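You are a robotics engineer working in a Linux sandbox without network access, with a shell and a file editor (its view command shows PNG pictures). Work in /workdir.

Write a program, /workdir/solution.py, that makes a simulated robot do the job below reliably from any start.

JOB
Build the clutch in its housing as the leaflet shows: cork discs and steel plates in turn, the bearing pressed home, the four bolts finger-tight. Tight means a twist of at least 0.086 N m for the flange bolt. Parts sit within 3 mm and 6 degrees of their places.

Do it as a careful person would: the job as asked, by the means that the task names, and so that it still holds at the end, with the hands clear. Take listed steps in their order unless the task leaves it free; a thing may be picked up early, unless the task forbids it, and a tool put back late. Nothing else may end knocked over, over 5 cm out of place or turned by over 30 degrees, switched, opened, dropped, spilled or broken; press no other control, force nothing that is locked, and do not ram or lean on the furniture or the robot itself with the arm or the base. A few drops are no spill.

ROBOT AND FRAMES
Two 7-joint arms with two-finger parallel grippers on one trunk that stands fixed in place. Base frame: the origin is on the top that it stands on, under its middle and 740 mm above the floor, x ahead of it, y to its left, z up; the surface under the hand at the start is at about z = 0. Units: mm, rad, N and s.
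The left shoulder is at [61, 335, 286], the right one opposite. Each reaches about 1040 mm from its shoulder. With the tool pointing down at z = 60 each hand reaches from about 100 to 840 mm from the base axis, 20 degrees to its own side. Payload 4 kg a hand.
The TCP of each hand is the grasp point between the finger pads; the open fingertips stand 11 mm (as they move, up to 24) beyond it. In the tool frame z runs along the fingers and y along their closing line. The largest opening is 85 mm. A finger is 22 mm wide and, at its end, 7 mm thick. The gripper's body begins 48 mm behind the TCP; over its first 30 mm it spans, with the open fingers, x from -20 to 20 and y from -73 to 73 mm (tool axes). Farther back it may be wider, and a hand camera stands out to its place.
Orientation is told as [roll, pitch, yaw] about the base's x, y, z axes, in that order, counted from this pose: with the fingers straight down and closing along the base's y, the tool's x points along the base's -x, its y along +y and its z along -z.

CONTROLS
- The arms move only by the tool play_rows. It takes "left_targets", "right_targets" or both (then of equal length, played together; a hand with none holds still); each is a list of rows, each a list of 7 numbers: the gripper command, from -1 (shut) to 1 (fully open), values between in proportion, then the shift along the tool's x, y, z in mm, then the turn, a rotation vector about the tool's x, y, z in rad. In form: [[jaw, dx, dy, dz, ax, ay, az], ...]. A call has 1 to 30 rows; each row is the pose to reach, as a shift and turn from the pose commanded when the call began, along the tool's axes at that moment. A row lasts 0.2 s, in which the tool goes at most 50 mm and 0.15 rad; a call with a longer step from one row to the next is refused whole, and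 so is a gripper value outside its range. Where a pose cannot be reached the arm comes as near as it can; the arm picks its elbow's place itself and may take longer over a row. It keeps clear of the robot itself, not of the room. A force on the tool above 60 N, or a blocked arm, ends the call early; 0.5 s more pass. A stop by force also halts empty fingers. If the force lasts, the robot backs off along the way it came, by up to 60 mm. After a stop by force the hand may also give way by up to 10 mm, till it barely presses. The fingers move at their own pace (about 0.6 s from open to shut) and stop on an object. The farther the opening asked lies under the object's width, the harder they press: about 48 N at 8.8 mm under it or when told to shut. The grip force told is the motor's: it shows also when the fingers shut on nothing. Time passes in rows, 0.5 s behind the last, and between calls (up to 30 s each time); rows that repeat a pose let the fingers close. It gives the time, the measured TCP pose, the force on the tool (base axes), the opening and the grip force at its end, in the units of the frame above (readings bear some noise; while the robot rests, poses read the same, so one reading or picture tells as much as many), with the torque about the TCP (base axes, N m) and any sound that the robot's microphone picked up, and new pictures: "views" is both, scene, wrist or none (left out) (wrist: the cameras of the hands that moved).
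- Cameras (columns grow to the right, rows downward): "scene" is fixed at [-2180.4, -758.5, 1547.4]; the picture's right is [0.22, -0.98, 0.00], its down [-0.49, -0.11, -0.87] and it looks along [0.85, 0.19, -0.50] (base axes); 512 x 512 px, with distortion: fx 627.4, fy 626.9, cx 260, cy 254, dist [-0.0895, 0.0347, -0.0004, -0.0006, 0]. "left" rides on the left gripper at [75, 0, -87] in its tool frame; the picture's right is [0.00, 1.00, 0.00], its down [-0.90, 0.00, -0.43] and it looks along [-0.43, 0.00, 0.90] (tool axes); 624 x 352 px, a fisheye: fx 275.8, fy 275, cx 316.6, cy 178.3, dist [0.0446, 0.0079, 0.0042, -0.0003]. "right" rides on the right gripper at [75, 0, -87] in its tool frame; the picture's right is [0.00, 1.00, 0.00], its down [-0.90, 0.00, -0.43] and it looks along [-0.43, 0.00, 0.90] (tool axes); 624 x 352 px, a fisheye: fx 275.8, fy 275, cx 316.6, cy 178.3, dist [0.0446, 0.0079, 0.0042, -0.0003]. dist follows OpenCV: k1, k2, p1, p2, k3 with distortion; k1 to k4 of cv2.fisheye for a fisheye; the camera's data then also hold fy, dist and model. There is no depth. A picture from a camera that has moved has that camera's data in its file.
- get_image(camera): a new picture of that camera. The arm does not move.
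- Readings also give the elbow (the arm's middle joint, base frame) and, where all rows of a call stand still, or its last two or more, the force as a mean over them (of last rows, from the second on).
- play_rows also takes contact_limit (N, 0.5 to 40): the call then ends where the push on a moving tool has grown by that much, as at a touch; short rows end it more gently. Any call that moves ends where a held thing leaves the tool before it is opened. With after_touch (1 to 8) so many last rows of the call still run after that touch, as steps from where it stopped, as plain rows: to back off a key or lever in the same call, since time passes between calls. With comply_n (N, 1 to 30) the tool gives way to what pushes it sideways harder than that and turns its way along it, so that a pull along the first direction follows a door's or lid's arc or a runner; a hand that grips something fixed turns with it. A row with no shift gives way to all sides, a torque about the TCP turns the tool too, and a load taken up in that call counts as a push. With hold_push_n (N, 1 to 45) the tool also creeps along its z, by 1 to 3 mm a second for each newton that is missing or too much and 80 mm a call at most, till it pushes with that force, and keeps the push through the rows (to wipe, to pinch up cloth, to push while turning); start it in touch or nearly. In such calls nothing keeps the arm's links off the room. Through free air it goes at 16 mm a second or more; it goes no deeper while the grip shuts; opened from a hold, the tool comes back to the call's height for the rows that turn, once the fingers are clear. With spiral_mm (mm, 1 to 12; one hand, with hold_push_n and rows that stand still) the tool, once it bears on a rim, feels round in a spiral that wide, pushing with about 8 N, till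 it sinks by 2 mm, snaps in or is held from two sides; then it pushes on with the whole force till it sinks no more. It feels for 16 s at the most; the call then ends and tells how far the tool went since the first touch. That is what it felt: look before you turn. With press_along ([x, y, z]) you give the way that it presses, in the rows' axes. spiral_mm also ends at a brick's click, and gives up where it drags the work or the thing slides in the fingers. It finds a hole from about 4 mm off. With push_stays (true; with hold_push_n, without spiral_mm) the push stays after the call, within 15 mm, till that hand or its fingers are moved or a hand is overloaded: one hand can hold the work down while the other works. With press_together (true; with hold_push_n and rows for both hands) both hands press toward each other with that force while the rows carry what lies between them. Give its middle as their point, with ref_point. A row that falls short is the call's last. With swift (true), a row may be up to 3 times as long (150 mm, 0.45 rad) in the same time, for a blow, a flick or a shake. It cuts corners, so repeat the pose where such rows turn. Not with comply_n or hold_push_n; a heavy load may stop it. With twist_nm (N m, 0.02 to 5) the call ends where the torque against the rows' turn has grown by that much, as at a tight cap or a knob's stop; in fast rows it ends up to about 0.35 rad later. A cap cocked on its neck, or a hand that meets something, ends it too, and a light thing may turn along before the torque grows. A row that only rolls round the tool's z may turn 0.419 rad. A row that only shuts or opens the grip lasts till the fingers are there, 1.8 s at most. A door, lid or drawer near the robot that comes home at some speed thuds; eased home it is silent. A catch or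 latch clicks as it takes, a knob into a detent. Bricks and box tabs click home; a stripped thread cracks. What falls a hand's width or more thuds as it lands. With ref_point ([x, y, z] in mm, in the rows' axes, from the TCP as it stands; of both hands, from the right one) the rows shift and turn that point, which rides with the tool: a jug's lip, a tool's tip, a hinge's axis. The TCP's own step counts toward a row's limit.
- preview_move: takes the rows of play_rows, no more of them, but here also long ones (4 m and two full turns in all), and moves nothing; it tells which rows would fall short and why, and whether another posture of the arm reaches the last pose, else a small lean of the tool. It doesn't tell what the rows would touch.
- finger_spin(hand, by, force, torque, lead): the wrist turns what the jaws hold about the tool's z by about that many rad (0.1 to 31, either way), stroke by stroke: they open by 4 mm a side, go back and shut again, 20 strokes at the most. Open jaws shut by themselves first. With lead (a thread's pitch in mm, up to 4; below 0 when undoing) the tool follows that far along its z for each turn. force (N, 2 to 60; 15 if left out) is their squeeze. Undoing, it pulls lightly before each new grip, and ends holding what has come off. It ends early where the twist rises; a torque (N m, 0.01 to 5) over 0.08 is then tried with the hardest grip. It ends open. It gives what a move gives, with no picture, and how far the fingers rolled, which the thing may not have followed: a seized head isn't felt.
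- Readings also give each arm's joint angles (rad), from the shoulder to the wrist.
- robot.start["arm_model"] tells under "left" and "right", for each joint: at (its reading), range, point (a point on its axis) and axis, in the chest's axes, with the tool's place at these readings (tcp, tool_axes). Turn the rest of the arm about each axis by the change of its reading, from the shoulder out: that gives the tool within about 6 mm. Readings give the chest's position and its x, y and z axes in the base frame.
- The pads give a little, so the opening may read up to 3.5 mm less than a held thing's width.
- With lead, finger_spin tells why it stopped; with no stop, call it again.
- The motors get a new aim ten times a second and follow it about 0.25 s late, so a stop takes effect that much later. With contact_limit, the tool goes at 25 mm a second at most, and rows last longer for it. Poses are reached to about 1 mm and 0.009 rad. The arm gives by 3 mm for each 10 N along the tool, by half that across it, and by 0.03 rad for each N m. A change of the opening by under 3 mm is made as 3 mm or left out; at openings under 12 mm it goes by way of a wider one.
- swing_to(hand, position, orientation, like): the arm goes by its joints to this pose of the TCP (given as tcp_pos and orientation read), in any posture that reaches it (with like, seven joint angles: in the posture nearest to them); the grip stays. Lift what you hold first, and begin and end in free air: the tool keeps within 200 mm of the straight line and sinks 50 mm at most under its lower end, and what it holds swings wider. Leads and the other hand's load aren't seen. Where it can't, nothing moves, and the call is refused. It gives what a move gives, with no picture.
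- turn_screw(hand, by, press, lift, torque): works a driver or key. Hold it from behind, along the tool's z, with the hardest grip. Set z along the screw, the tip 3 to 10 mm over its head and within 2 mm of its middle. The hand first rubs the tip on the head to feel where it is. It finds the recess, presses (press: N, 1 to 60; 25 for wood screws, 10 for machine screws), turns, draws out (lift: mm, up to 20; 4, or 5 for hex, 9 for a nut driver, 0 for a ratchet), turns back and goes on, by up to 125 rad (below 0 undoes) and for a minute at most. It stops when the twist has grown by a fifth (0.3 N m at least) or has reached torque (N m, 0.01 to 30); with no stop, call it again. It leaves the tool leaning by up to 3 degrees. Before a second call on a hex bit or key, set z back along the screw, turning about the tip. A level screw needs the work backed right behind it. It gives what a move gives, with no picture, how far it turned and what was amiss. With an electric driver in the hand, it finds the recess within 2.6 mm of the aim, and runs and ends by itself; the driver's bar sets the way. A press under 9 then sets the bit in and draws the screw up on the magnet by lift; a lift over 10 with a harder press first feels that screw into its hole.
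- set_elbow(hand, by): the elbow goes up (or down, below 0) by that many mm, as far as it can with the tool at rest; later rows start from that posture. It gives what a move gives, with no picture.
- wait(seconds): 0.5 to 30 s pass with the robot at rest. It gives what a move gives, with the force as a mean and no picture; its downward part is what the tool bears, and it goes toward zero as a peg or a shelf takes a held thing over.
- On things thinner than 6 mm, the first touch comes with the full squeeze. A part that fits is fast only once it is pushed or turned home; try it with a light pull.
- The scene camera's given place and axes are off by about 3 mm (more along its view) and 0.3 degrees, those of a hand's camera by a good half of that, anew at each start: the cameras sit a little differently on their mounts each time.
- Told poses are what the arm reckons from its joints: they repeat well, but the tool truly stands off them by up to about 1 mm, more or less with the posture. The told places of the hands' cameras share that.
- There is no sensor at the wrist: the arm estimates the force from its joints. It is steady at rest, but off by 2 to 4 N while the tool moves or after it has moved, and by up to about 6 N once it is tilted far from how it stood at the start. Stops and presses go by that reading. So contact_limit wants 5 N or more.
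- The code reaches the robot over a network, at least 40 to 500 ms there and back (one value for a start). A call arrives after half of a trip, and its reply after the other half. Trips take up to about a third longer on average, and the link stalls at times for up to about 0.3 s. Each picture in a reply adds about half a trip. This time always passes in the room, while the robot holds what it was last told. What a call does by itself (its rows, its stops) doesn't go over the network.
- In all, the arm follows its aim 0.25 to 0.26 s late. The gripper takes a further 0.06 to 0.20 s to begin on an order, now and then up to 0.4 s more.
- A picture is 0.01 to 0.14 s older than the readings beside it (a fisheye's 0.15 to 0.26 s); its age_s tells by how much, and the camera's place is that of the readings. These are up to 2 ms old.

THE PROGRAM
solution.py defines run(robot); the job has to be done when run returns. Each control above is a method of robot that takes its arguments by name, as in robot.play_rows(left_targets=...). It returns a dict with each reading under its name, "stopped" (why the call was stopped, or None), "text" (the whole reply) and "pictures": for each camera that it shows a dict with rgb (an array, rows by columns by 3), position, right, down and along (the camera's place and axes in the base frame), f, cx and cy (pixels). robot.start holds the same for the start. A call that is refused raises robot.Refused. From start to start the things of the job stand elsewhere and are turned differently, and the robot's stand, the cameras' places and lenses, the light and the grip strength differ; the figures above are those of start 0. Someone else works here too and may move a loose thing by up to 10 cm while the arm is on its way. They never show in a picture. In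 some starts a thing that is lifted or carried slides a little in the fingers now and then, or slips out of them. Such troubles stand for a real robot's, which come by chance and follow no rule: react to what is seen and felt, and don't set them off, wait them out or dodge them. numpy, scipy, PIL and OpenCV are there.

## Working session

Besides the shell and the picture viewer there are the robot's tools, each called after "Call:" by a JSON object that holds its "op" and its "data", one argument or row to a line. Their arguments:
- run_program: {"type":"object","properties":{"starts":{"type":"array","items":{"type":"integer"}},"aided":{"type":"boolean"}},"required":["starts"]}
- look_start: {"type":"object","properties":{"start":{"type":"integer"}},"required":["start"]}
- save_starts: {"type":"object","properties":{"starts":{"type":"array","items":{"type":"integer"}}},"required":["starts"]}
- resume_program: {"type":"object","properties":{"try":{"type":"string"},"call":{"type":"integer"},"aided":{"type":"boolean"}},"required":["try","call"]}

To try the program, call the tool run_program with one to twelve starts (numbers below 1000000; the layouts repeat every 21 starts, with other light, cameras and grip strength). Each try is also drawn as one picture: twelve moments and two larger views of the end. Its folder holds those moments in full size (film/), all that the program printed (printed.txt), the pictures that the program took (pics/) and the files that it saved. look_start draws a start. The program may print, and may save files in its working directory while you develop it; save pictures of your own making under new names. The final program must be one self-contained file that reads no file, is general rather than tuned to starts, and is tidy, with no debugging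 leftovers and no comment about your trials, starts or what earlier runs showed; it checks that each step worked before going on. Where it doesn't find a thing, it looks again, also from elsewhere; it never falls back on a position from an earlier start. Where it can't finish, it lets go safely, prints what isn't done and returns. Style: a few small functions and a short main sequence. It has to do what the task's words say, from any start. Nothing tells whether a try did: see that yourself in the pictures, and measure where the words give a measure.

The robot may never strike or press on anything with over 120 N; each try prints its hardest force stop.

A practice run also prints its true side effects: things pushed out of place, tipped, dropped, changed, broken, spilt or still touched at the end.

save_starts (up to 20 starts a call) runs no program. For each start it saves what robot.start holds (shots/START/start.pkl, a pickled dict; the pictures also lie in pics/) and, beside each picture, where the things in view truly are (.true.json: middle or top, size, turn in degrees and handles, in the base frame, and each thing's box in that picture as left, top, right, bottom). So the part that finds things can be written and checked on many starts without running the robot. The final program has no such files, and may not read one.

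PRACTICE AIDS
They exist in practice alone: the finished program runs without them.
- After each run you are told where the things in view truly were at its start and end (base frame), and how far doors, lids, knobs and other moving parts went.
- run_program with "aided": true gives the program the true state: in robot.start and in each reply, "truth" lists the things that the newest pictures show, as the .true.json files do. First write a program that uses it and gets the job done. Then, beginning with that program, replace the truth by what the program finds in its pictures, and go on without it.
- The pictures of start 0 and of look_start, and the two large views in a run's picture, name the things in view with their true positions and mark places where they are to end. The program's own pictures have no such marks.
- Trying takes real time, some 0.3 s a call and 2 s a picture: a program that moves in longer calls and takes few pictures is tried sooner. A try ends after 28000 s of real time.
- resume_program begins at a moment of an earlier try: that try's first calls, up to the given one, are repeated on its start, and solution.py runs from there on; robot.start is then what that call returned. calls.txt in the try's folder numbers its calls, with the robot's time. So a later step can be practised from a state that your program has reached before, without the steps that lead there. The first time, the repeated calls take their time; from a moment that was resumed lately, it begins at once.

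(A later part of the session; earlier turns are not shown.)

View /workdir/tmp/m0.png

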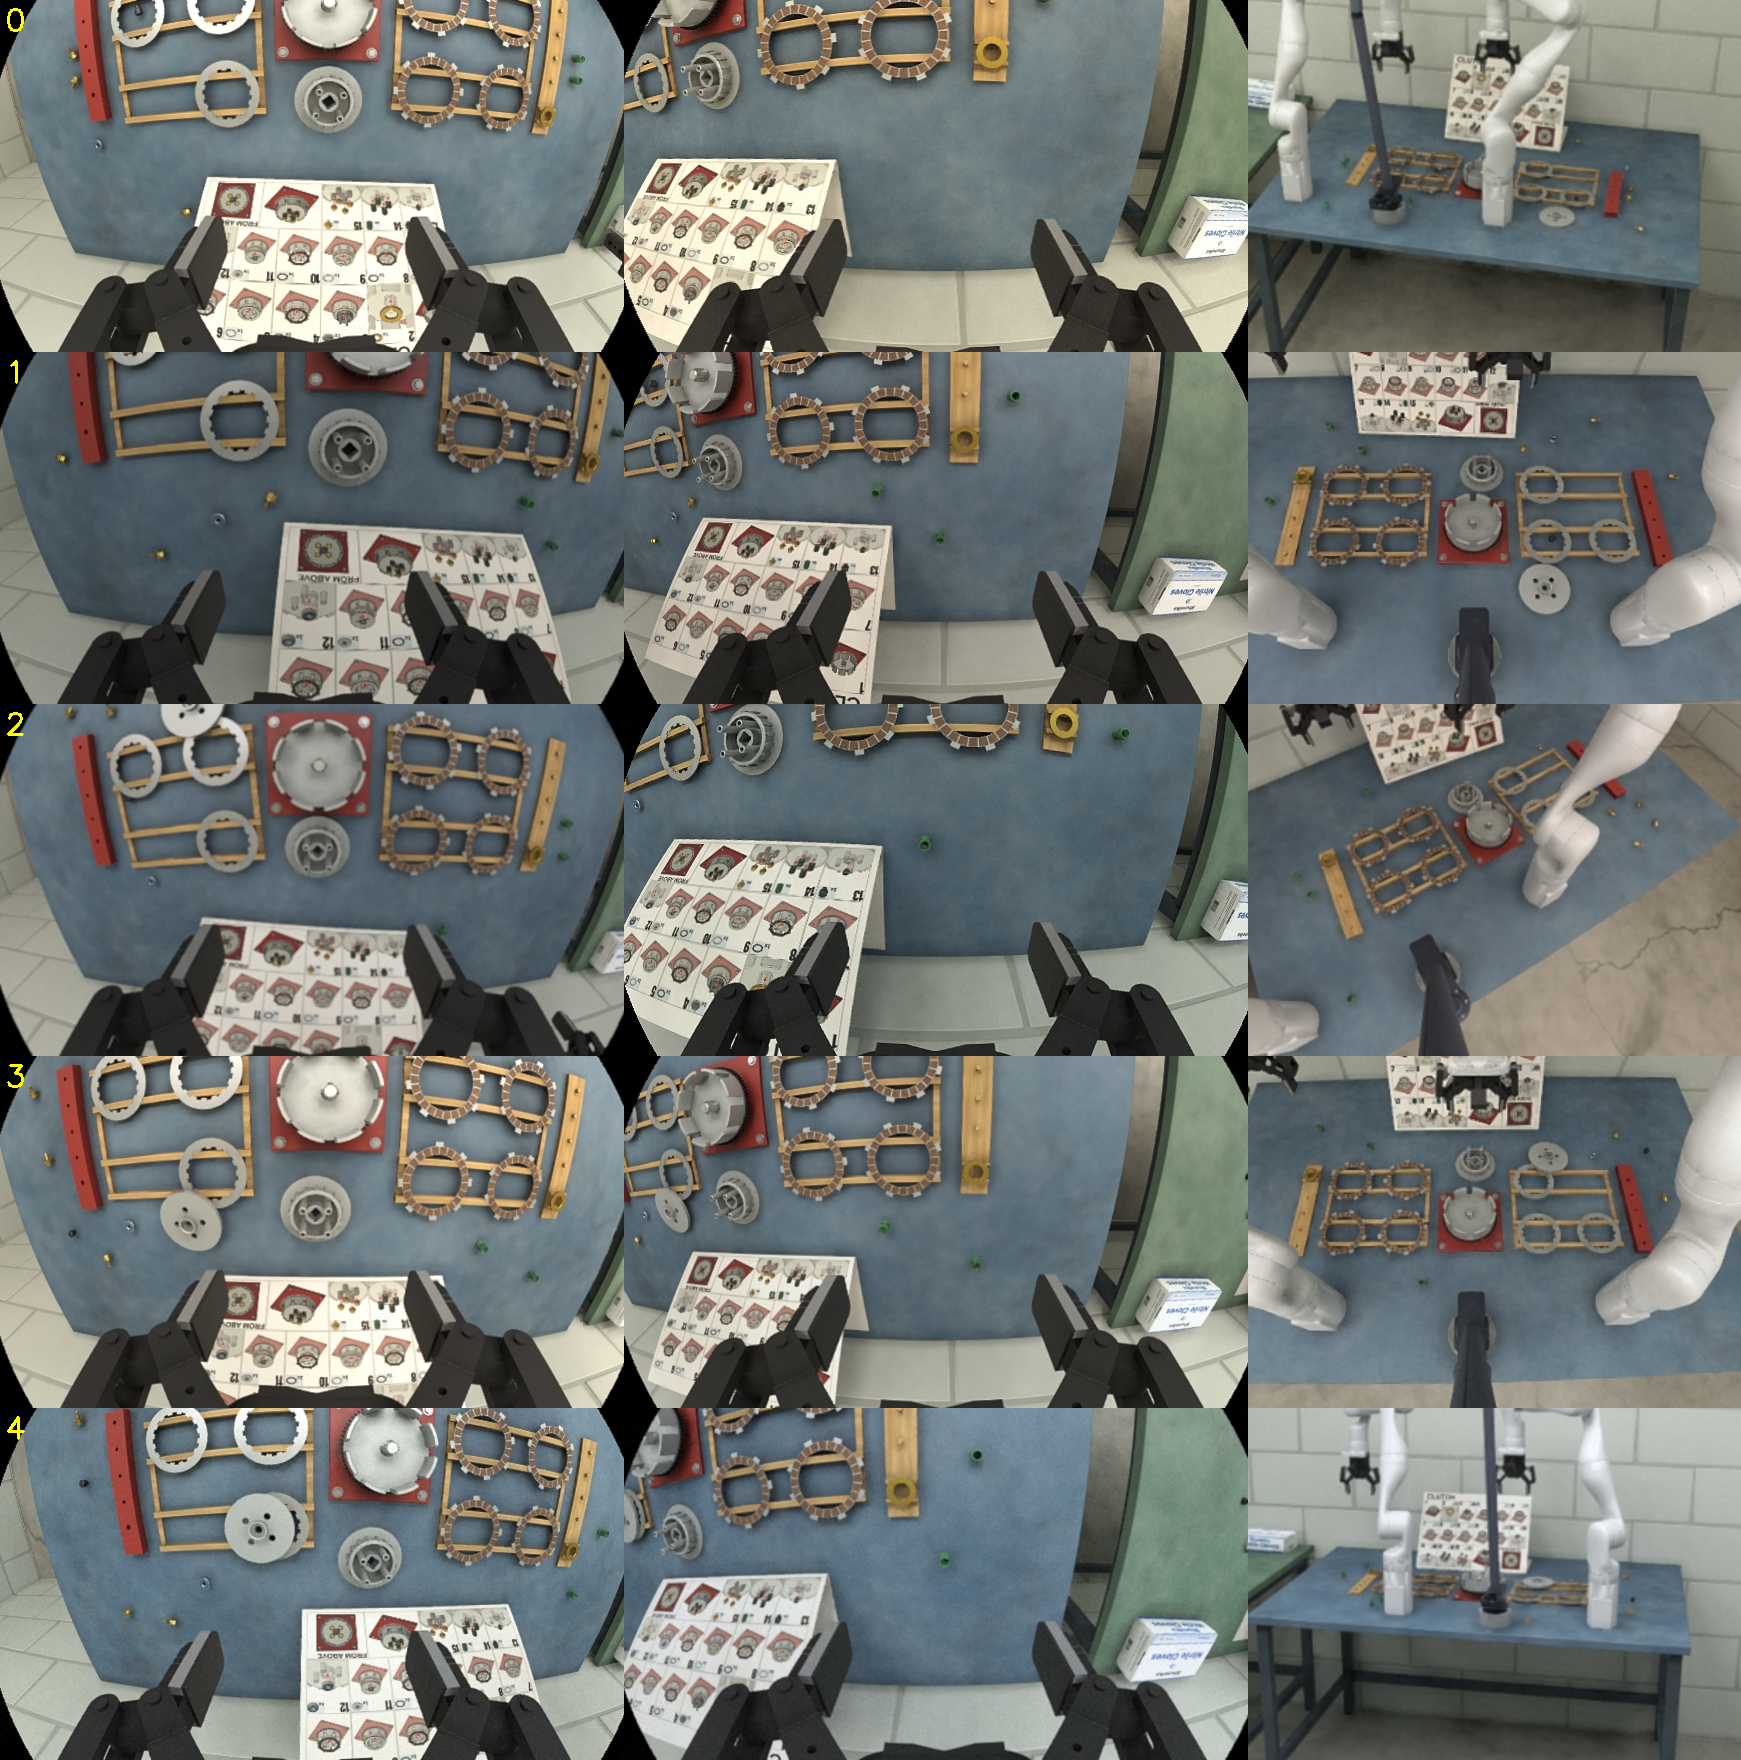

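```bash
cd /workdir; cat > dev.py <<'E'
import numpy as np, cv2, pickle, time, os
from scipy.spatial.transform import Rotation as Rot, Slerp
R0=np.diag([-1.,1,-1])
def rpy(r=0,p=0,y=0): return Rot.from_euler('xyz',[r,p,y]).as_matrix()@R0
def to_rpy(R): return Rot.from_matrix(R@R0).as_euler('xyz')
class Hand:
    def __init__(s,robot,side):
        s.r=robot;s.side=side;s.last=robot.start
        s.p=np.array(robot.start[side+'_tcp_pos'],float);s.R=rpy(*robot.start[side+'_orientation']);s.jaw=robot.start[side+'_grip_width']/42.5-1
        s.jaw=float(np.clip(s.jaw,-1,1))
    def meas(s): return np.array(s.last[s.side+'_tcp_pos'],float),rpy(*s.last[s.side+'_orientation'])
    def sync(s): s.p,s.R=s.meas()
    def go(s,p=None,R=None,w=None,step=40,ang=0.14,hold=0,**kw):
        p=s.p if p is None else np.array(p,float);R=s.R if R is None else R
        if w is not None: s.jaw=float(np.clip(w/42.5-1,-1,1))
        rv=Rot.from_matrix(s.R.T@R).as_rotvec()
        n=max(1,int(np.ceil(np.linalg.norm(p-s.p)/step)),int(np.ceil(np.linalg.norm(rv)/ang)))
        poses=[(s.p+(p-s.p)*k/n,s.R@Rot.from_rotvec(rv*k/n).as_matrix()) for k in range(1,n+1)]+[(p,R)]*hold
        while poses:
            ch,poses=poses[:30],poses[30:]
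            rows=[[s.jaw,*(s.R.T@(q-s.p)),*Rot.from_matrix(s.R.T@Q).as_rotvec()] for q,Q in ch]
            k=dict(kw)
            if poses: k.pop('views',None)
            s.last=s.r.play_rows(**{s.side+'_targets':[[float(v) for v in r] for r in rows]},**k)
            s.p,s.R=ch[-1]
            if s.last['stopped']:
                print('stopped',s.last['stopped']);s.sync();break
        return s.last
    def pic(s,name=None):
        r=s.r.get_image(camera=s.side);p=r['pictures'][s.side]
        if name: pickle.dump(dict(pic=p,truth=r.get('truth'),tcp=s.meas()),open(name+'.pkl','wb'))
        return p
    def show(s,t=''):
        l=s.last;d=s.side
        print(t,'t',l['clock'],'p',l[d+'_tcp_pos'],'o',l[d+'_orientation'],'F',l[d+'_force'],'M',l[d+'_moment'],'w',l[d+'_grip_width'],l[d+'_grip_force'],'cmd',s.p.round(1))
def project(c,P):
    d=np.asarray(P,float)-c['position'];x=d@c['right'];y=d@c['down'];z=d@c['along']
    r=np.hypot(x,y)+1e-9;t=np.arctan2(r,z);k=c['dist'];t2=t*t
    td=t*(1+t2*(k[0]+t2*(k[1]+t2*(k[2]+t2*k[3]))))
    return np.stack([c['cx']+c['f']*td*x/r,c['cy']+c['fy']*td*y/r],-1)
def ray(c,uv):
    uv=np.asarray(uv,float);x=(uv[...,0]-c['cx'])/c['f'];y=(uv[...,1]-c['cy'])/c['fy'];td=np.hypot(x,y)+1e-12;t=td.copy();k=c['dist']
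    for _ in range(10):
        t2=t*t;t=td/(1+t2*(k[0]+t2*(k[1]+t2*(k[2]+t2*k[3]))))
    s=np.sin(t)/td
    return (x*s)[...,None]*c['right']+(y*s)[...,None]*c['down']+np.cos(t)[...,None]*c['along']
def hit(c,uv,z):
    d=ray(c,uv);return c['position']+d*((z-c['position'][2])/d[...,2])[...,None]
def plane(c,o,u,v,w,h,res):
    a,b=np.meshgrid((np.arange(int(w/res))+.5)*res-w/2,(np.arange(int(h/res))+.5)*res-h/2)
    uv=project(c,np.array(o)+a[...,None]*np.array(u)+b[...,None]*np.array(v)).astype('f4')
    return cv2.remap(c['rgb'],uv[...,0],uv[...,1],cv2.INTER_CUBIC)
def top(c,o,w,h,res): return plane(c,o,[0,-1,0],[-1,0,0],w,h,res)
def save(n,im): cv2.imwrite(n,np.ascontiguousarray(im[...,::-1]) if im.ndim==3 else im)
E
cat > solution.py <<'E'
import sys;sys.path.insert(0,'/workdir')
from dev import *
def run(robot):
    print(os.getcwd(),[a for a in dir(robot) if a[0]!='_'])
    h=Hand(robot,'right')
    k=0
    for (x,z,pit) in [(500,260,-0.6),(470,170,-0.7),(440,130,-0.5)]:
        for y in ([-380,-255,-130] if k%2==0 else [-130,-255,-380]):
            h.go([x,y,z],rpy(0,pit,0),hold=1);h.show();h.pic(f'leaf{k}');k+=1
    print(h.last['text'])
    h.go([400,-250,250],rpy())
    h.go([215,-248,150],rpy(0,0,0),hold=1);h.show();h.pic('hous0')
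    h.go([280,-248,150],rpy(0,0.44,0),hold=1);h.show();h.pic('hous1')
    h.go([280,-248,90],rpy(0,0.44,0),hold=1);h.show();h.pic('hous2')
    h.go([390,-248,130],rpy(0,0.0,0),hold=1);h.show();h.pic('cen0')
    h.go([370,-248,80],rpy(0,0.0,0),hold=1);h.show();h.pic('cen1')
    h.go([370,-248,150],rpy(0,0.0,0));
    h.go([355,-409,70],rpy(0,0.0,0),hold=1);h.show();h.pic('steel0')
    h.go([198,-561,40],rpy(0,0.0,0),hold=1);h.show();h.pic('pin0')
    h.go([433,-705,60],rpy(0,0.0,0));h.go([433,-705,30],hold=1);h.show();h.pic('bear0')
    h.go([433,-705,150])
    h.go([346,-85,150]);h.go([346,-85,70],hold=1);h.show();h.pic('cork0')
    h.go([346,-85,250])
    print(robot.get_image(camera='right').keys())
E
```

```text
(no output)
```

Call:
{"op": "run_program", "data": {
  "starts": [0],
  "aided": true
}}

```text
start 0: the program ran to its end; ended at 47 s after 43 calls; force stops 0; side effects: none; picture: runs/002_start0/film.png
truly, at the start (base frame, mm): thrust washer middle [368.0, 175.0, 18.0], turned -90.0 degrees; clutch centre middle [370.0, -248.0, 27.0], turned -97.0 degrees; cork disc middle [196.0, -85.0, 14.0], turned -78.0 degrees; plain steel plate middle [205.0, -411.0, 13.0], turned -82.0 degrees; cork disc middle [196.0, 65.0, 14.0], turned -60.0 degrees; plain steel plate middle [207.0, -561.0, 13.0], turned -68.0 degrees; cork disc middle [346.0, -85.0, 14.0], turned -42.0 degrees; plain steel plate middle [355.0, -409.0, 13.0], turned -54.0 degrees; cork disc middle [346.0, 65.0, 14.0], turned -24.0 degrees; spring plate middle [93.0, -513.0, 9.0], turned -134.0 degrees; lifter pin middle [198.0, -561.0, 7.0], turned 105.0 degrees; green spring middle [287.0, 243.0, 12.0], turned 49.0 degrees; green spring middle [245.0, 239.0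, 12.0], turned 136.0 degrees; green spring middle [81.0, -45.0, 12.0], turned -151.0 degrees; green spring middle [-10.0, 204.0, 12.0], turned -14.0 degrees; release bearing middle [433.0, -705.0, 5.0], turned -156.0 degrees
truly, at the end (base frame, mm): thrust washer middle [368.0, 175.0, 18.0], turned -90.0 degrees; clutch centre middle [370.0, -248.0, 27.0], turned -97.0 degrees; cork disc middle [196.0, -85.0, 14.0], turned -78.0 degrees; plain steel plate middle [205.0, -411.0, 13.0], turned -82.0 degrees; cork disc middle [196.0, 65.0, 14.0], turned -60.0 degrees; plain steel plate middle [207.0, -561.0, 13.0], turned -68.0 degrees; cork disc middle [346.0, -85.0, 14.0], turned -42.0 degrees; plain steel plate middle [355.0, -409.0, 13.0], turned -54.0 degrees; cork disc middle [346.0, 65.0, 14.0], turned -24.0 degrees; spring plate middle [93.0, -513.0, 9.0], turned -134.0 degrees; lifter pin middle [198.0, -561.0, 7.0], turned 105.0 degrees; green spring middle [287.0, 243.0, 12.0], turned 49.0 degrees; green spring middle [245.0, 239.0, 12.0], turned 136.0 degrees; green spring middle [81.0, -45.0, 12.0], turned -151.0 degrees; release bearing middle [433.0, -705.0, 5.0], turned -156.0 degrees; disc rest middle [271.0, -12.0, 6.0], turned -90.0 degrees
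2.2 p [472.0, -327.1, 171.4] o [-0.002, -0.693, 0.002] F [2.2, 1.7, -2.4] M [-0.41, -0.11, 0.11] w 85.1 0.0 cmd [ 470. -380.  170.]
 t 13.5 p [441.9, -327.0, 131.3] o [0.0, -0.492, 0.002] F [0.9, 0.7, 0.4] M [-0.3, 0.05, 0.23] w 85.1 0.0 cmd [ 440. -380.  130.]
 t 16.2 p [441.3, -202.1, 130.9] o [0.0, -0.494, 0.0] F [0.2, 0.0, -0.1] M [-0.17, -0.18, 0.21] w 85.1 0.1 cmd [ 440. -255.  130.]
 t 18.4 p [441.9, -77.4, 131.6] o [0.0, -0.494, 0.0] F [0.5, 0.5, -1.0] M [-0.15, -0.03, 0.22] w 85.1 0.1 cmd [ 440. -130.  130.]
clock: 18.4
left_tcp_pos: [446.7, 109.4, 290.3]
left_orientation: [0.0, -0.002, 0.0]
left_force: [0.1, 0.1, 0.0]
left_moment: [-0.02, 0.01, -0.01]
left_grip_width: 85.1
left_grip_force: 0.1
left_joint angles: [0.14, 0.398, -0.557, 1.478, 0.213, 1.325, 2.429]
left_elbow: [219.9, 313.9, 674.9]
right_tcp_pos: [441.9, -77.4, 131.6]
right_orientation: [0.0, -0.494, 0.0]
right_force: [0.5, 0.5, -1.0]
right_moment: [-0.15, -0.03, 0.22]
right_grip_width: 85.1
right_grip_force: 0.1
right_joint angles: [3.06, -0.977, 1.703, 2.169, 1.583, 1.372, 1.049]
right_elbow: [405.2, -345.9, 526.1]
right joints allow a turn about the tool's z of: [4.014, -1.92]
chest position: [-0.0, 0.0, 285.8]
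chest axes: [[1.0, 0.0, 0.0], [0.0, 1.0, 0.0], [0.0, 0.0, 1.0]]
 t 22.1 p [216.6, -195.6, 153.2] o [0.0, 0.005, 0.0] F [1.2, -0.6, 0.0] M [0.05, 0.12, 0.0] w 85.1 0.1 cmd [ 215. -248.  150.]
 t 23.8 p [281.8, -195.4, 152.3] o [0.004, 0.452, 0.0] F [-1.3, -0.9, 2.0] M [0.06, -0.45, -0.13] w 85.1 0.0 cmd [ 280. -248.  150.]
 t 25.1 p [281.1, -195.4, 92.1] o [0.002, 0.45, 0.0] F [-0.2, -1.0, 0.3] M [0.06, -0.08, -0.19] w 85.1 0.1 cmd [ 280. -248.   90.]
 t 26.9 p [391.9, -195.2, 132.1] o [0.0, 0.005, 0.0] F [1.3, -0.6, -0.4] M [-0.02, 0.13, 0.16] w 85.1 0.1 cmd [ 390. -248.  130.]
 t 28.2 p [370.9, -195.4, 81.7] o [0.0, 0.007, 0.002] F [0.5, 0.0, 1.1] M [-0.03, -0.12, -0.02] w 85.1 0.0 cmd [ 370. -248.   80.]
 t 31.1 p [355.6, -356.2, 71.9] o [0.0, 0.005, 0.0] F [-0.2, -0.1, -0.6] M [0.02, -0.27, 0.1] w 85.1 0.1 cmd [ 355. -409.   70.]
 t 34.1 p [261.2, -449.7, 54.8] o [0.005, 0.012, 0.0] F [1.3, 0.5, 0.2] M [0.05, 0.03, 0.08] w 85.1 0.1 cmd [ 198. -561.   40.]
 t 37.2 p [496.6, -593.9, 42.0] o [0.005, 0.012, 0.0] F [-0.2, 0.9, 1.7] M [-0.22, -0.09, 0.07] w 85.1 0.1 cmd [ 433. -705.   30.]
 t 44.6 p [421.6, -34.4, 114.9] o [0.009, 0.01, -0.005] F [0.3, -0.2, 0.1] M [-0.06, 0.01, 0.07] w 85.1 0.0 cmd [346. -85.  70.]
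dict_keys(['stopped', 'text', 'taken', 'truth', 'pictures'])
```

```bash
cd /workdir; ls -R runs/002_start0 | head -70; head -12 runs/002_start0/printed.txt | cut -c1-600; head -20 runs/002_start0/calls.txt | cut -c1-400
```

```text
runs/002_start0:
bear0.pkl
calls.txt
cen0.pkl
cen1.pkl
cork0.pkl
film
film.png
hous0.pkl
hous1.pkl
hous2.pkl
leaf0.pkl
leaf1.pkl
leaf2.pkl
leaf3.pkl
leaf4.pkl
leaf5.pkl
leaf6.pkl
leaf7.pkl
leaf8.pkl
pics
pin0.pkl
printed.txt
solution.py
steel0.pkl

runs/002_start0/film:
00_0s.png
01_5s.png
02_5s.png
03_12s.png
04_18s.png
05_24s.png
06_24s.png
07_29s.png
08_36s.png
09_44s.png
10_44s.png
11_47s.png

runs/002_start0/pics:
000_left.json
000_left.png
000_right.json
000_right.png
000_scene.json
000_scene.png
002_right.json
002_right.png
004_right.json
004_right.png
007_right.json
007_right.png
009_right.json
009_right.png
011_right.json
011_right.png
014_right.json
014_right.png
016_right.json
016_right.png
018_right.json
018_right.png
021_right.json
021_right.png
024_right.json
024_right.png
027_right.json
027_right.png
029_right.json
/workdir/runs/002_start0 ['Refused', 'start']
 t 1.8 p [499.8, -379.6, 260.3] o [0.004, -0.6, -0.004] F [1.6, 1.0, -0.8] M [-0.32, 0.13, 0.27] w 85.1 0.0 cmd [ 500. -380.  260.]
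 t 3.7 p [499.8, -254.8, 260.5] o [0.002, -0.6, -0.004] F [2.4, -0.4, -0.5] M [-0.12, 0.27, 0.2] w 85.1 0.1 cmd [ 500. -255.  260.]
 t 5.4 p [499.6, -129.3, 259.8] o [0.002, -0.599, -0.003] F [2.0, 1.3, -1.6] M [-0.33, 0.06, 0.14] w 85.1 0.1 cmd [ 500. -130.  260.]
 t 7.0 p [469.4, -129.6, 170.2] o [0.0, -0.7, 0.0] F [1.9, 0.9, -0.2] M [-0.35, 0.32, 0.12] w 85.1 0.1 cmd [ 470. -130.  170.]
 t 8.7 p [469.4, -254.6, 170.1] o [0.0, -0.7, 0.002] F [2.0, 0.9, -1.3] M [-0.25, 0.14, 0.16] w 85.1 0.1 cmd [ 470. -255.  170.]
 t 12.2 p [472.0, -327.1, 171.4] o [-0.002, -0.693, 0.002] F [2.2, 1.7, -2.4] M [-0.41, -0.11, 0.11] w 85.1 0.0 cmd [ 470. -380.  170.]
 t 13.5 p [441.9, -327.0, 131.3] o [0.0, -0.492, 0.002] F [0.9, 0.7, 0.4] M [-0.3, 0.05, 0.23] w 85.1 0.0 cmd [ 440. -380.  130.]
 t 16.2 p [441.3, -202.1, 130.9] o [0.0, -0.494, 0.0] F [0.2, 0.0, -0.1] M [-0.17, -0.18, 0.21] w 85.1 0.1 cmd [ 440. -255.  130.]
 t 18.4 p [441.9, -77.4, 131.6] o [0.0, -0.494, 0.0] F [0.5, 0.5, -1.0] M [-0.15, -0.03, 0.22] w 85.1 0.1 cmd [ 440. -130.  130.]
clock: 18.4
left_tcp_pos: [446.7, 109.4, 290.3]
1 1.8 s play_rows
2 2.0 s get_image
3 3.7 s play_rows
4 3.8 s get_image
5 5.4 s play_rows
6 5.5 s get_image
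7 7.0 s play_rows
8 7.1 s get_image
9 8.7 s play_rows
10 8.8 s get_image
11 12.2 s play_rows
12 12.3 s get_image
13 13.5 s play_rows
14 13.6 s get_image
15 16.2 s play_rows
16 16.3 s get_image
17 18.4 s play_rows
18 18.5 s get_image
19 20.1 s play_rows
20 22.1 s play_rows
```

```bash
cd /workdir; cat > tmp/a.py <<'E'
import sys;sys.path.insert(0,'/workdir')
from dev import *
d='runs/002_start0/'
ims=[]
for k in [0,1,2,3,4,5,6,7,8]:
    c=pickle.load(open(d+f'leaf{k}.pkl','rb'))['pic'];ims.append(c['rgb'][::-1,::-1])
save('tmp/a.png',np.vstack([np.hstack(ims[i:i+3]) for i in (0,3,6)]))
E
python3 tmp/a.py
```

```text
(no output)
```

View /workdir/tmp/a.png

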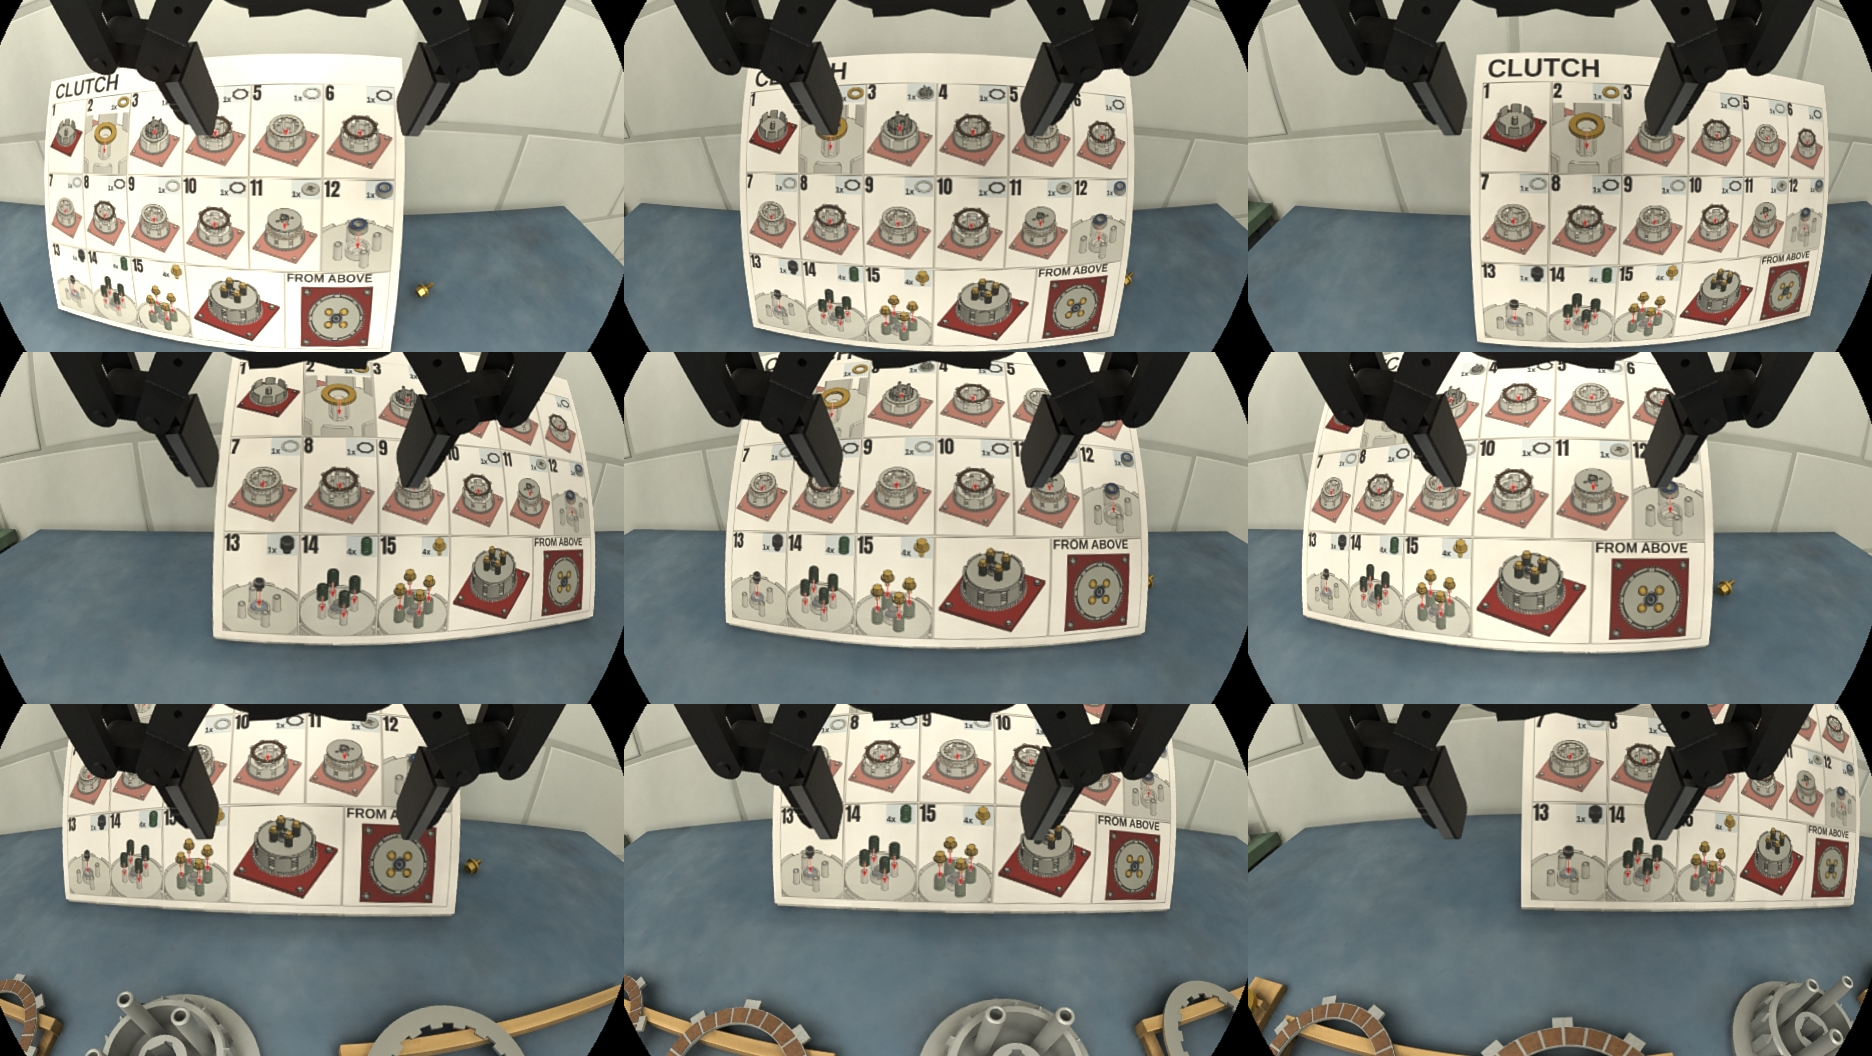

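```bash
cd /workdir; cat > tmp/a.py <<'E'
import sys;sys.path.insert(0,'/workdir')
from dev import *
d='runs/002_start0/'
def L(k): return pickle.load(open(d+f'{k}.pkl','rb'))['pic']['rgb'][::-1,::-1]
a=cv2.resize(L('leaf3')[180:290,220:460],None,fx=5,fy=5,interpolation=cv2.INTER_CUBIC)
b=cv2.resize(L('leaf5')[85:295,225:465],None,fx=5,fy=5,interpolation=cv2.INTER_CUBIC)
save('tmp/a.png',np.vstack([a,b]))
ims=[L(k) for k in ['hous0','hous1','hous2','cen0','cen1','steel0']]
save('tmp/b.png',np.vstack([np.hstack(ims[i:i+3]) for i in (0,3)]))
E
python3 tmp/a.py
```

```text
(no output)
```

View /workdir/tmp/a.png

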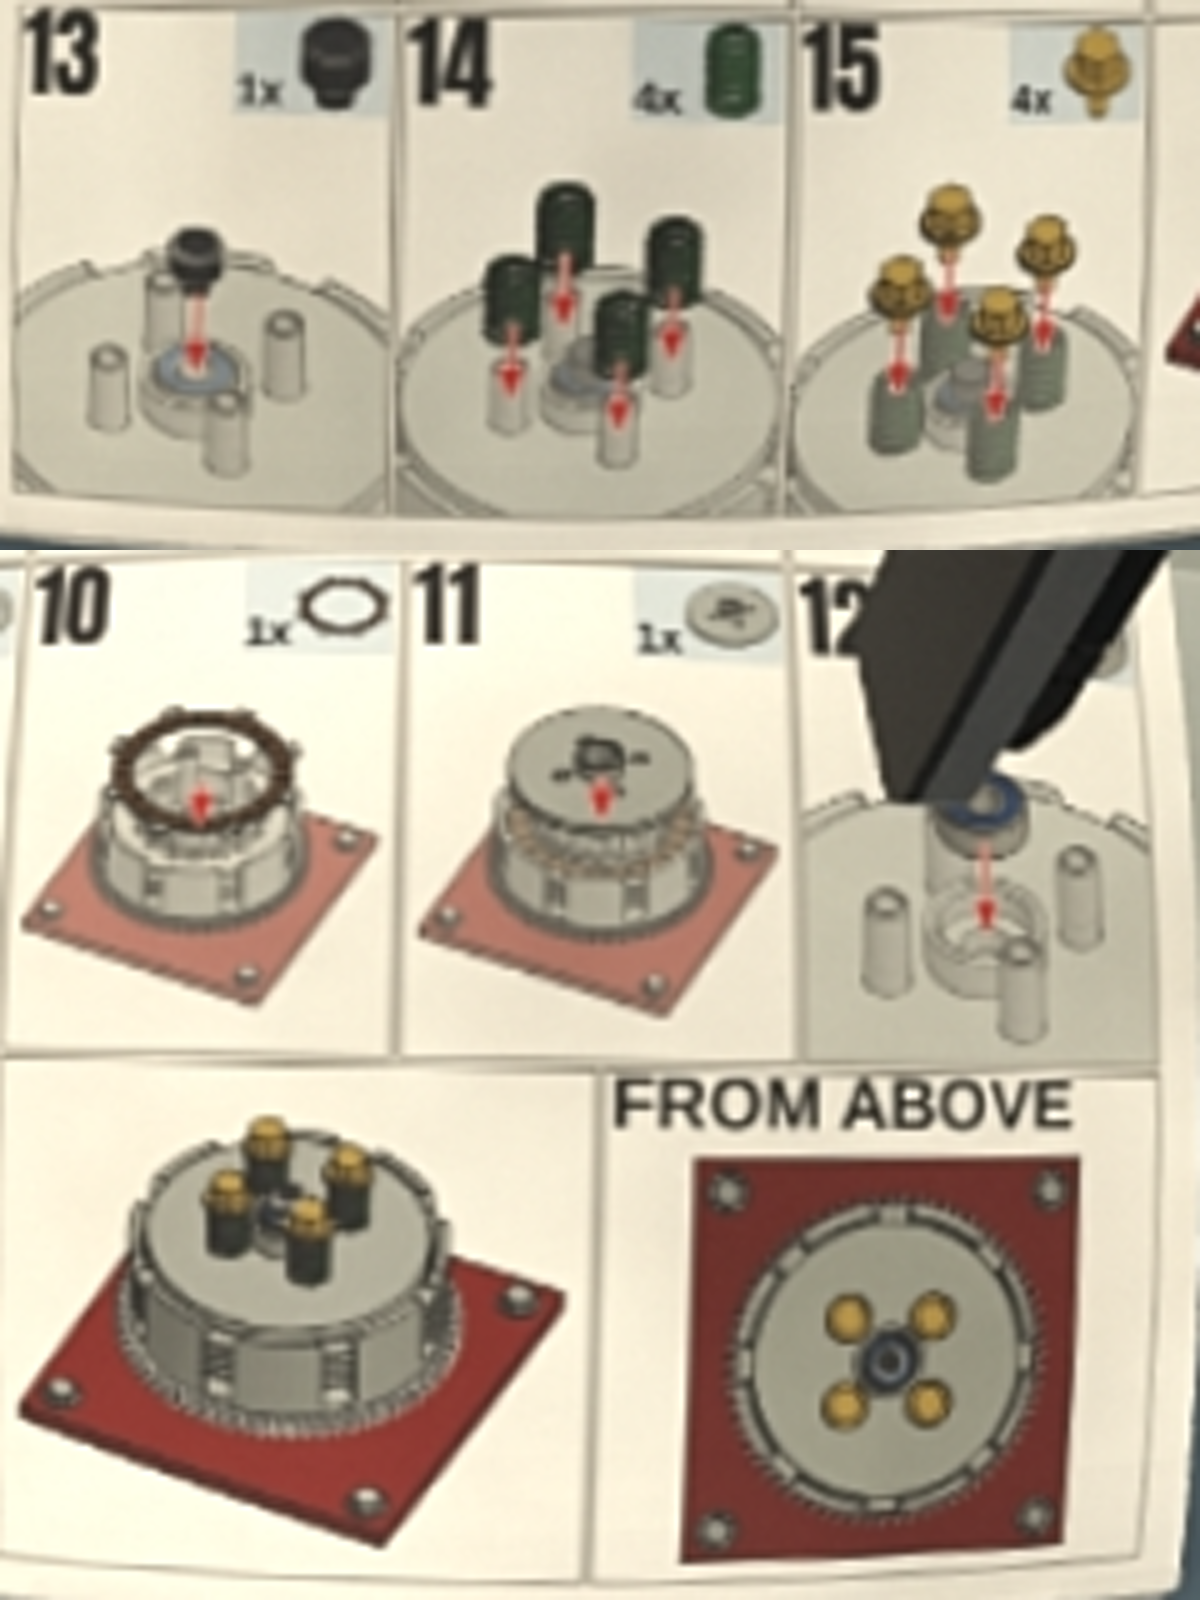

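View /workdir/tmp/b.png

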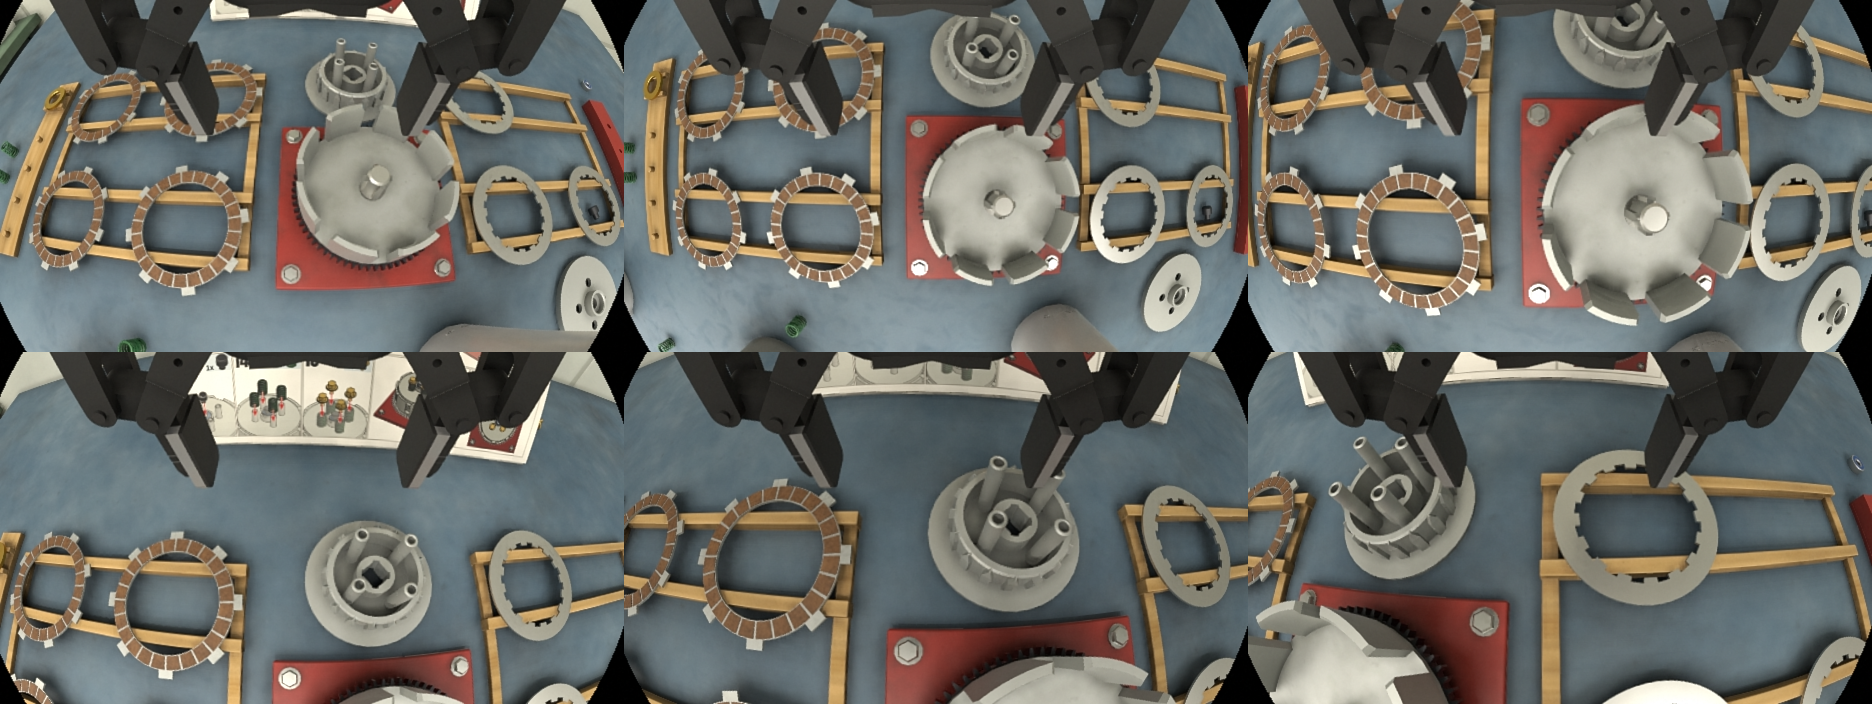

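```bash
cd /workdir; cat > tmp/a.py <<'E'
import sys;sys.path.insert(0,'/workdir')
from dev import *
np.set_printoptions(precision=3,suppress=True,linewidth=200)
for s in range(20):
    st=pickle.load(open(f'shots/{s}/start.pkl','rb'))
    print(s,st['left_joint angles'],st['right_joint angles'],st['pictures']['scene']['position'],st['pictures']['left']['f'],st['pictures']['right']['f'], np.array(st['arm_model']['left']['point'][0]),np.array(st['arm_model']['right']['point'][0]))
# zero pose
for s in (0,1):
  st=pickle.load(open(f'shots/{s}/start.pkl','rb'))
  for side in ('left','right'):
    m=st['arm_model'][side];P=np.array(m['point']+[m['tcp']]);A=np.array(m['axis']);T=np.array(m['tool_axes']).T
    for i in range(7):
        R=Rot.from_rotvec(-A[i]/np.linalg.norm(A[i])*m['at'][i]).as_matrix()
        P[i+1:]=(P[i+1:]-P[i])@R.T+P[i];A[i+1:]=A[i+1:]@R.T;T=R@T
    print(side);print(np.hstack([P,np.vstack([A,[0,0,0]])]));print(T)
st=pickle.load(open(f'shots/1/start.pkl','rb'));c=st['pictures']['right']
print(hit(c,[[270,146],[160,202],[63,106]],7))
E
python3 tmp/a.py
```

```text
0 [0.14, 0.4, -0.557, 1.478, 0.213, 1.325, 2.429] [2.079, -0.522, 1.276, 1.716, 0.497, 1.588, 2.307] [-2180.4  -758.5  1547.4] 275.8 275.8 [  60.   330.  -128.3] [  60.  -330.  -128.3]
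1 [0.675, 0.281, 1.114, 1.557, -0.255, 1.461, -2.691] [0.353, 0.44, -0.367, 1.374, 0.157, 1.354, 2.421] [-94.1  -0.2 808.6] 275.8 275.8 [  60.   330.  -128.3] [  60.  -330.  -128.3]
2 [0.513, 0.773, -0.339, 0.796, 0.234, 1.6, 2.389] [1.883, -0.578, 1.091, 1.792, 0.506, 1.632, 2.307] [-105.4  -31.5  805.8] 275.8 275.8 [  60.   330.  -128.3] [  60.  -330.  -128.3]
3 [1.815, -0.511, 1.374, 1.689, 0.501, 1.562, 2.667] [0.754, 0.337, -0.038, 1.45, 0.014, 1.356, 2.349] [-96.   -1.4 806.8] 275.8 275.8 [  60.   330.  -128.3] [  60.  -330.  -128.3]
4 [-0.175, 0.41, 0.599, 1.395, -0.23, 1.407, -2.37] [0.813, 0.349, 0.012, 1.304, -0.005, 1.487, 2.342] [-2585.3  -426.2   945. ] 275.8 275.8 [  60.   330.  -128.3] [  60.  -330.  -128.3]
5 [-0.271, 0.031, 0.251, 1.632, -0.007, 1.48, -2.618] [0.806, 0.656, -0.007, 0.998, 0.005, 1.487, 2.332] [-2512.3  -414.2   936.3] 275.8 275.8 [  60.   330.  -128.3] [  60.  -330.  -128.3]
6 [-0.67, 0.459, -1.199, 1.501, 0.428, 1.471, 2.608] [0.386, 0.396, -0.295, 1.255, 0.112, 1.506, 2.477] [-1338.4 -1326.9  1576.3] 275.8 275.8 [  60.   330.  -128.3] [  60.  -330.  -128.3]
7 [0.616, 0.553, -0.209, 0.904, 0.11, 1.693, 2.36] [0.81, 0.408, 1.539, 1.709, -0.412, 1.433, -2.354] [-1061.3 -2057.5  1032.4] 275.8 275.8 [  60.   330.  -128.3] [  60.  -330.  -128.3]
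8 [-0.038, 0.126, -0.37, 1.653, 0.045, 1.374, 2.805] [0.379, 0.396, -0.3, 1.269, 0.115, 1.492, 2.475] [-97.9 -18.6 807.5] 275.8 275.8 [  60.   330.  -128.3] [  60.  -330.  -128.3]
9 [0.799, 0.599, 0.099, 0.812, -0.058, 1.733, 2.416] [0.117, 0.171, 0.663, 1.532, -0.105, 1.473, -2.592] [ -418.8 -1631.2  1098.7] 275.8 275.8 [  60.   330.  -128.3] [  60.  -330.  -128.3]
10 [0.564, 0.485, -0.183, 1.016, 0.084, 1.648, 2.424] [0.632, 0.372, 1.349, 1.484, -0.36, 1.571, -2.442] [  -19.2 -1629.5  1017.3] 275.8 275.8 [  60.   330.  -128.3] [  60.  -330.  -128.3]
11 [2.157, -0.552, 1.318, 1.73, 0.532, 1.566, 2.255] [0.22, 0.614, -0.473, 1.182, 0.271, 1.405, 2.478] [-103.7   -8.6  800.8] 275.8 275.8 [  60.   330.  -128.3] [  60.  -330.  -128.3]
12 [0.803, 0.36, 1.262, 1.477, -0.34, 1.553, -2.697] [0.454, 0.229, -0.288, 1.56, 0.066, 1.363, 2.395] [-1478.5 -1004.9   838.3] 275.8 275.8 [  60.   330.  -128.3] [  60.  -330.  -128.3]
13 [-0.145, 0.147, 0.497, 1.497, -0.07, 1.515, -2.501] [0.866, 0.466, 0.005, 1.456, -0.003, 1.22, 2.283] [ -861.3 -1669.2  1270.9] 275.8 275.8 [  60.   330.  -128.3] [  60.  -330.  -128.3]
14 [0.564, 0.764, -0.202, 0.805, 0.14, 1.583, 2.433] [0.264, 0.3, 0.897, 1.517, -0.236, 1.438, -2.499] [-2611.   -729.3  1093.7] 275.8 275.8 [  60.   330.  -128.3] [  60.  -330.  -128.3]
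15 [0.089, 0.408, -0.593, 1.559, 0.237, 1.248, 2.421] [2.138, -0.478, 1.342, 1.644, 0.466, 1.607, 2.339] [-1576.  -1077.5  1132.2] 275.8 275.8 [  60.   330.  -128.3] [  60.  -330.  -128.3]
16 [1.004, 0.464, 1.415, 1.77, -0.475, 1.321, -2.621] [0.208, 0.613, -0.504, 1.152, 0.284, 1.442, 2.471] [-1047.8  -983.   1337.3] 275.8 275.8 [  60.   330.  -128.3] [  60.  -330.  -128.3]
17 [0.099, 0.253, 0.614, 1.698, -0.152, 1.237, -2.587] [0.806, 0.386, -0.009, 1.459, 0.003, 1.299, 2.327] [-3077.  -1077.6  1078.1] 275.8 275.8 [  60.   330.  -128.3] [  60.  -330.  -128.3]
18 [-0.223, 0.199, -0.67, 1.609, 0.124, 1.375, 2.677] [0.065, 0.309, -0.56, 1.393, 0.164, 1.485, 2.527] [-2874.7 -1332.2  1539.6] 275.8 275.8 [  60.   330.  -128.3] [  60.  -330.  -128.3]
19 [0.438, 0.211, -0.309, 1.417, 0.065, 1.522, 2.398] [-0.815, 0.611, -1.517, 1.553, 0.613, 1.557, 2.443] [-99.1 -22.8 807.8] 275.8 275.8 [  60.   330.  -128.3] [  60.  -330.  -128.3]
left
[[  60.     330.    -128.3      0.       0.      -1.   ]
 [  59.956  335.346    0.      -0.       1.       0.   ]
 [  60.004  341.786  210.448   -0.       0.       1.   ]
 [  59.989  335.401  420.858   -0.       1.       0.   ]
 [  59.977  328.944  629.295   -0.       0.       1.   ]
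 [  60.032  328.761  735.277   -0.       1.       0.   ]
 [  60.085  328.613  902.677   -0.      -0.       1.   ]
 [  60.032  328.66  1044.777    0.       0.       0.   ]]
[[-1.  0. -0.]
 [-0. -1. -0.]
 [-0. -0.  1.]]
right
[[  60.    -330.    -128.3      0.       0.       1.   ]
 [  59.985 -335.371    0.      -0.       1.       0.   ]
 [  60.031 -341.729  210.411   -0.       0.      -1.   ]
 [  60.066 -335.4    420.813    0.       1.       0.   ]
 [  60.064 -328.968  629.198    0.       0.      -1.   ]
 [  60.159 -328.779  735.14     0.       1.       0.   ]
 [  60.141 -328.579  902.54    -0.      -0.      -1.   ]
 [  60.23  -328.536 1044.64     0.       0.       0.   ]]
[[-1. -0.  0.]
 [ 0. -1.  0.]
 [ 0. -0.  1.]]
left
[[  60.     330.    -128.3      0.       0.      -1.   ]
 [  60.031  335.404    0.       0.       1.       0.   ]
 [  59.981  341.716  210.388    0.      -0.       1.   ]
 [  60.048  335.308  420.8      0.       1.       0.   ]
 [  60.011  328.996  629.236   -0.      -0.       1.   ]
 [  60.049  328.821  735.114    0.       1.      -0.   ]
 [  60.049  328.671  902.614    0.      -0.       1.   ]
 [  60.123  328.713 1044.614    0.       0.       0.   ]]
[[-1.  0.  0.]
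 [-0. -1. -0.]
 [ 0. -0.  1.]]
right
[[  60.    -330.    -128.3      0.       0.       1.   ]
 [  60.054 -335.349    0.      -0.       1.       0.   ]
 [  60.009 -341.734  210.347   -0.       0.      -1.   ]
 [  60.049 -335.372  420.766   -0.       1.      -0.   ]
 [  60.076 -329.008  629.184   -0.      -0.      -1.   ]
 [  60.046 -328.811  735.066   -0.       1.      -0.   ]
 [  60.074 -328.656  902.567   -0.      -0.      -1.   ]
 [  60.091 -328.658 1044.567    0.       0.       0.   ]]
[[-1.  0.  0.]
 [-0. -1.  0.]
 [ 0.  0.  1.]]
[[ 506.514 -132.288    7.   ]
 [ 603.211 -336.397    7.   ]
 [ 418.303 -504.814    7.   ]]
```

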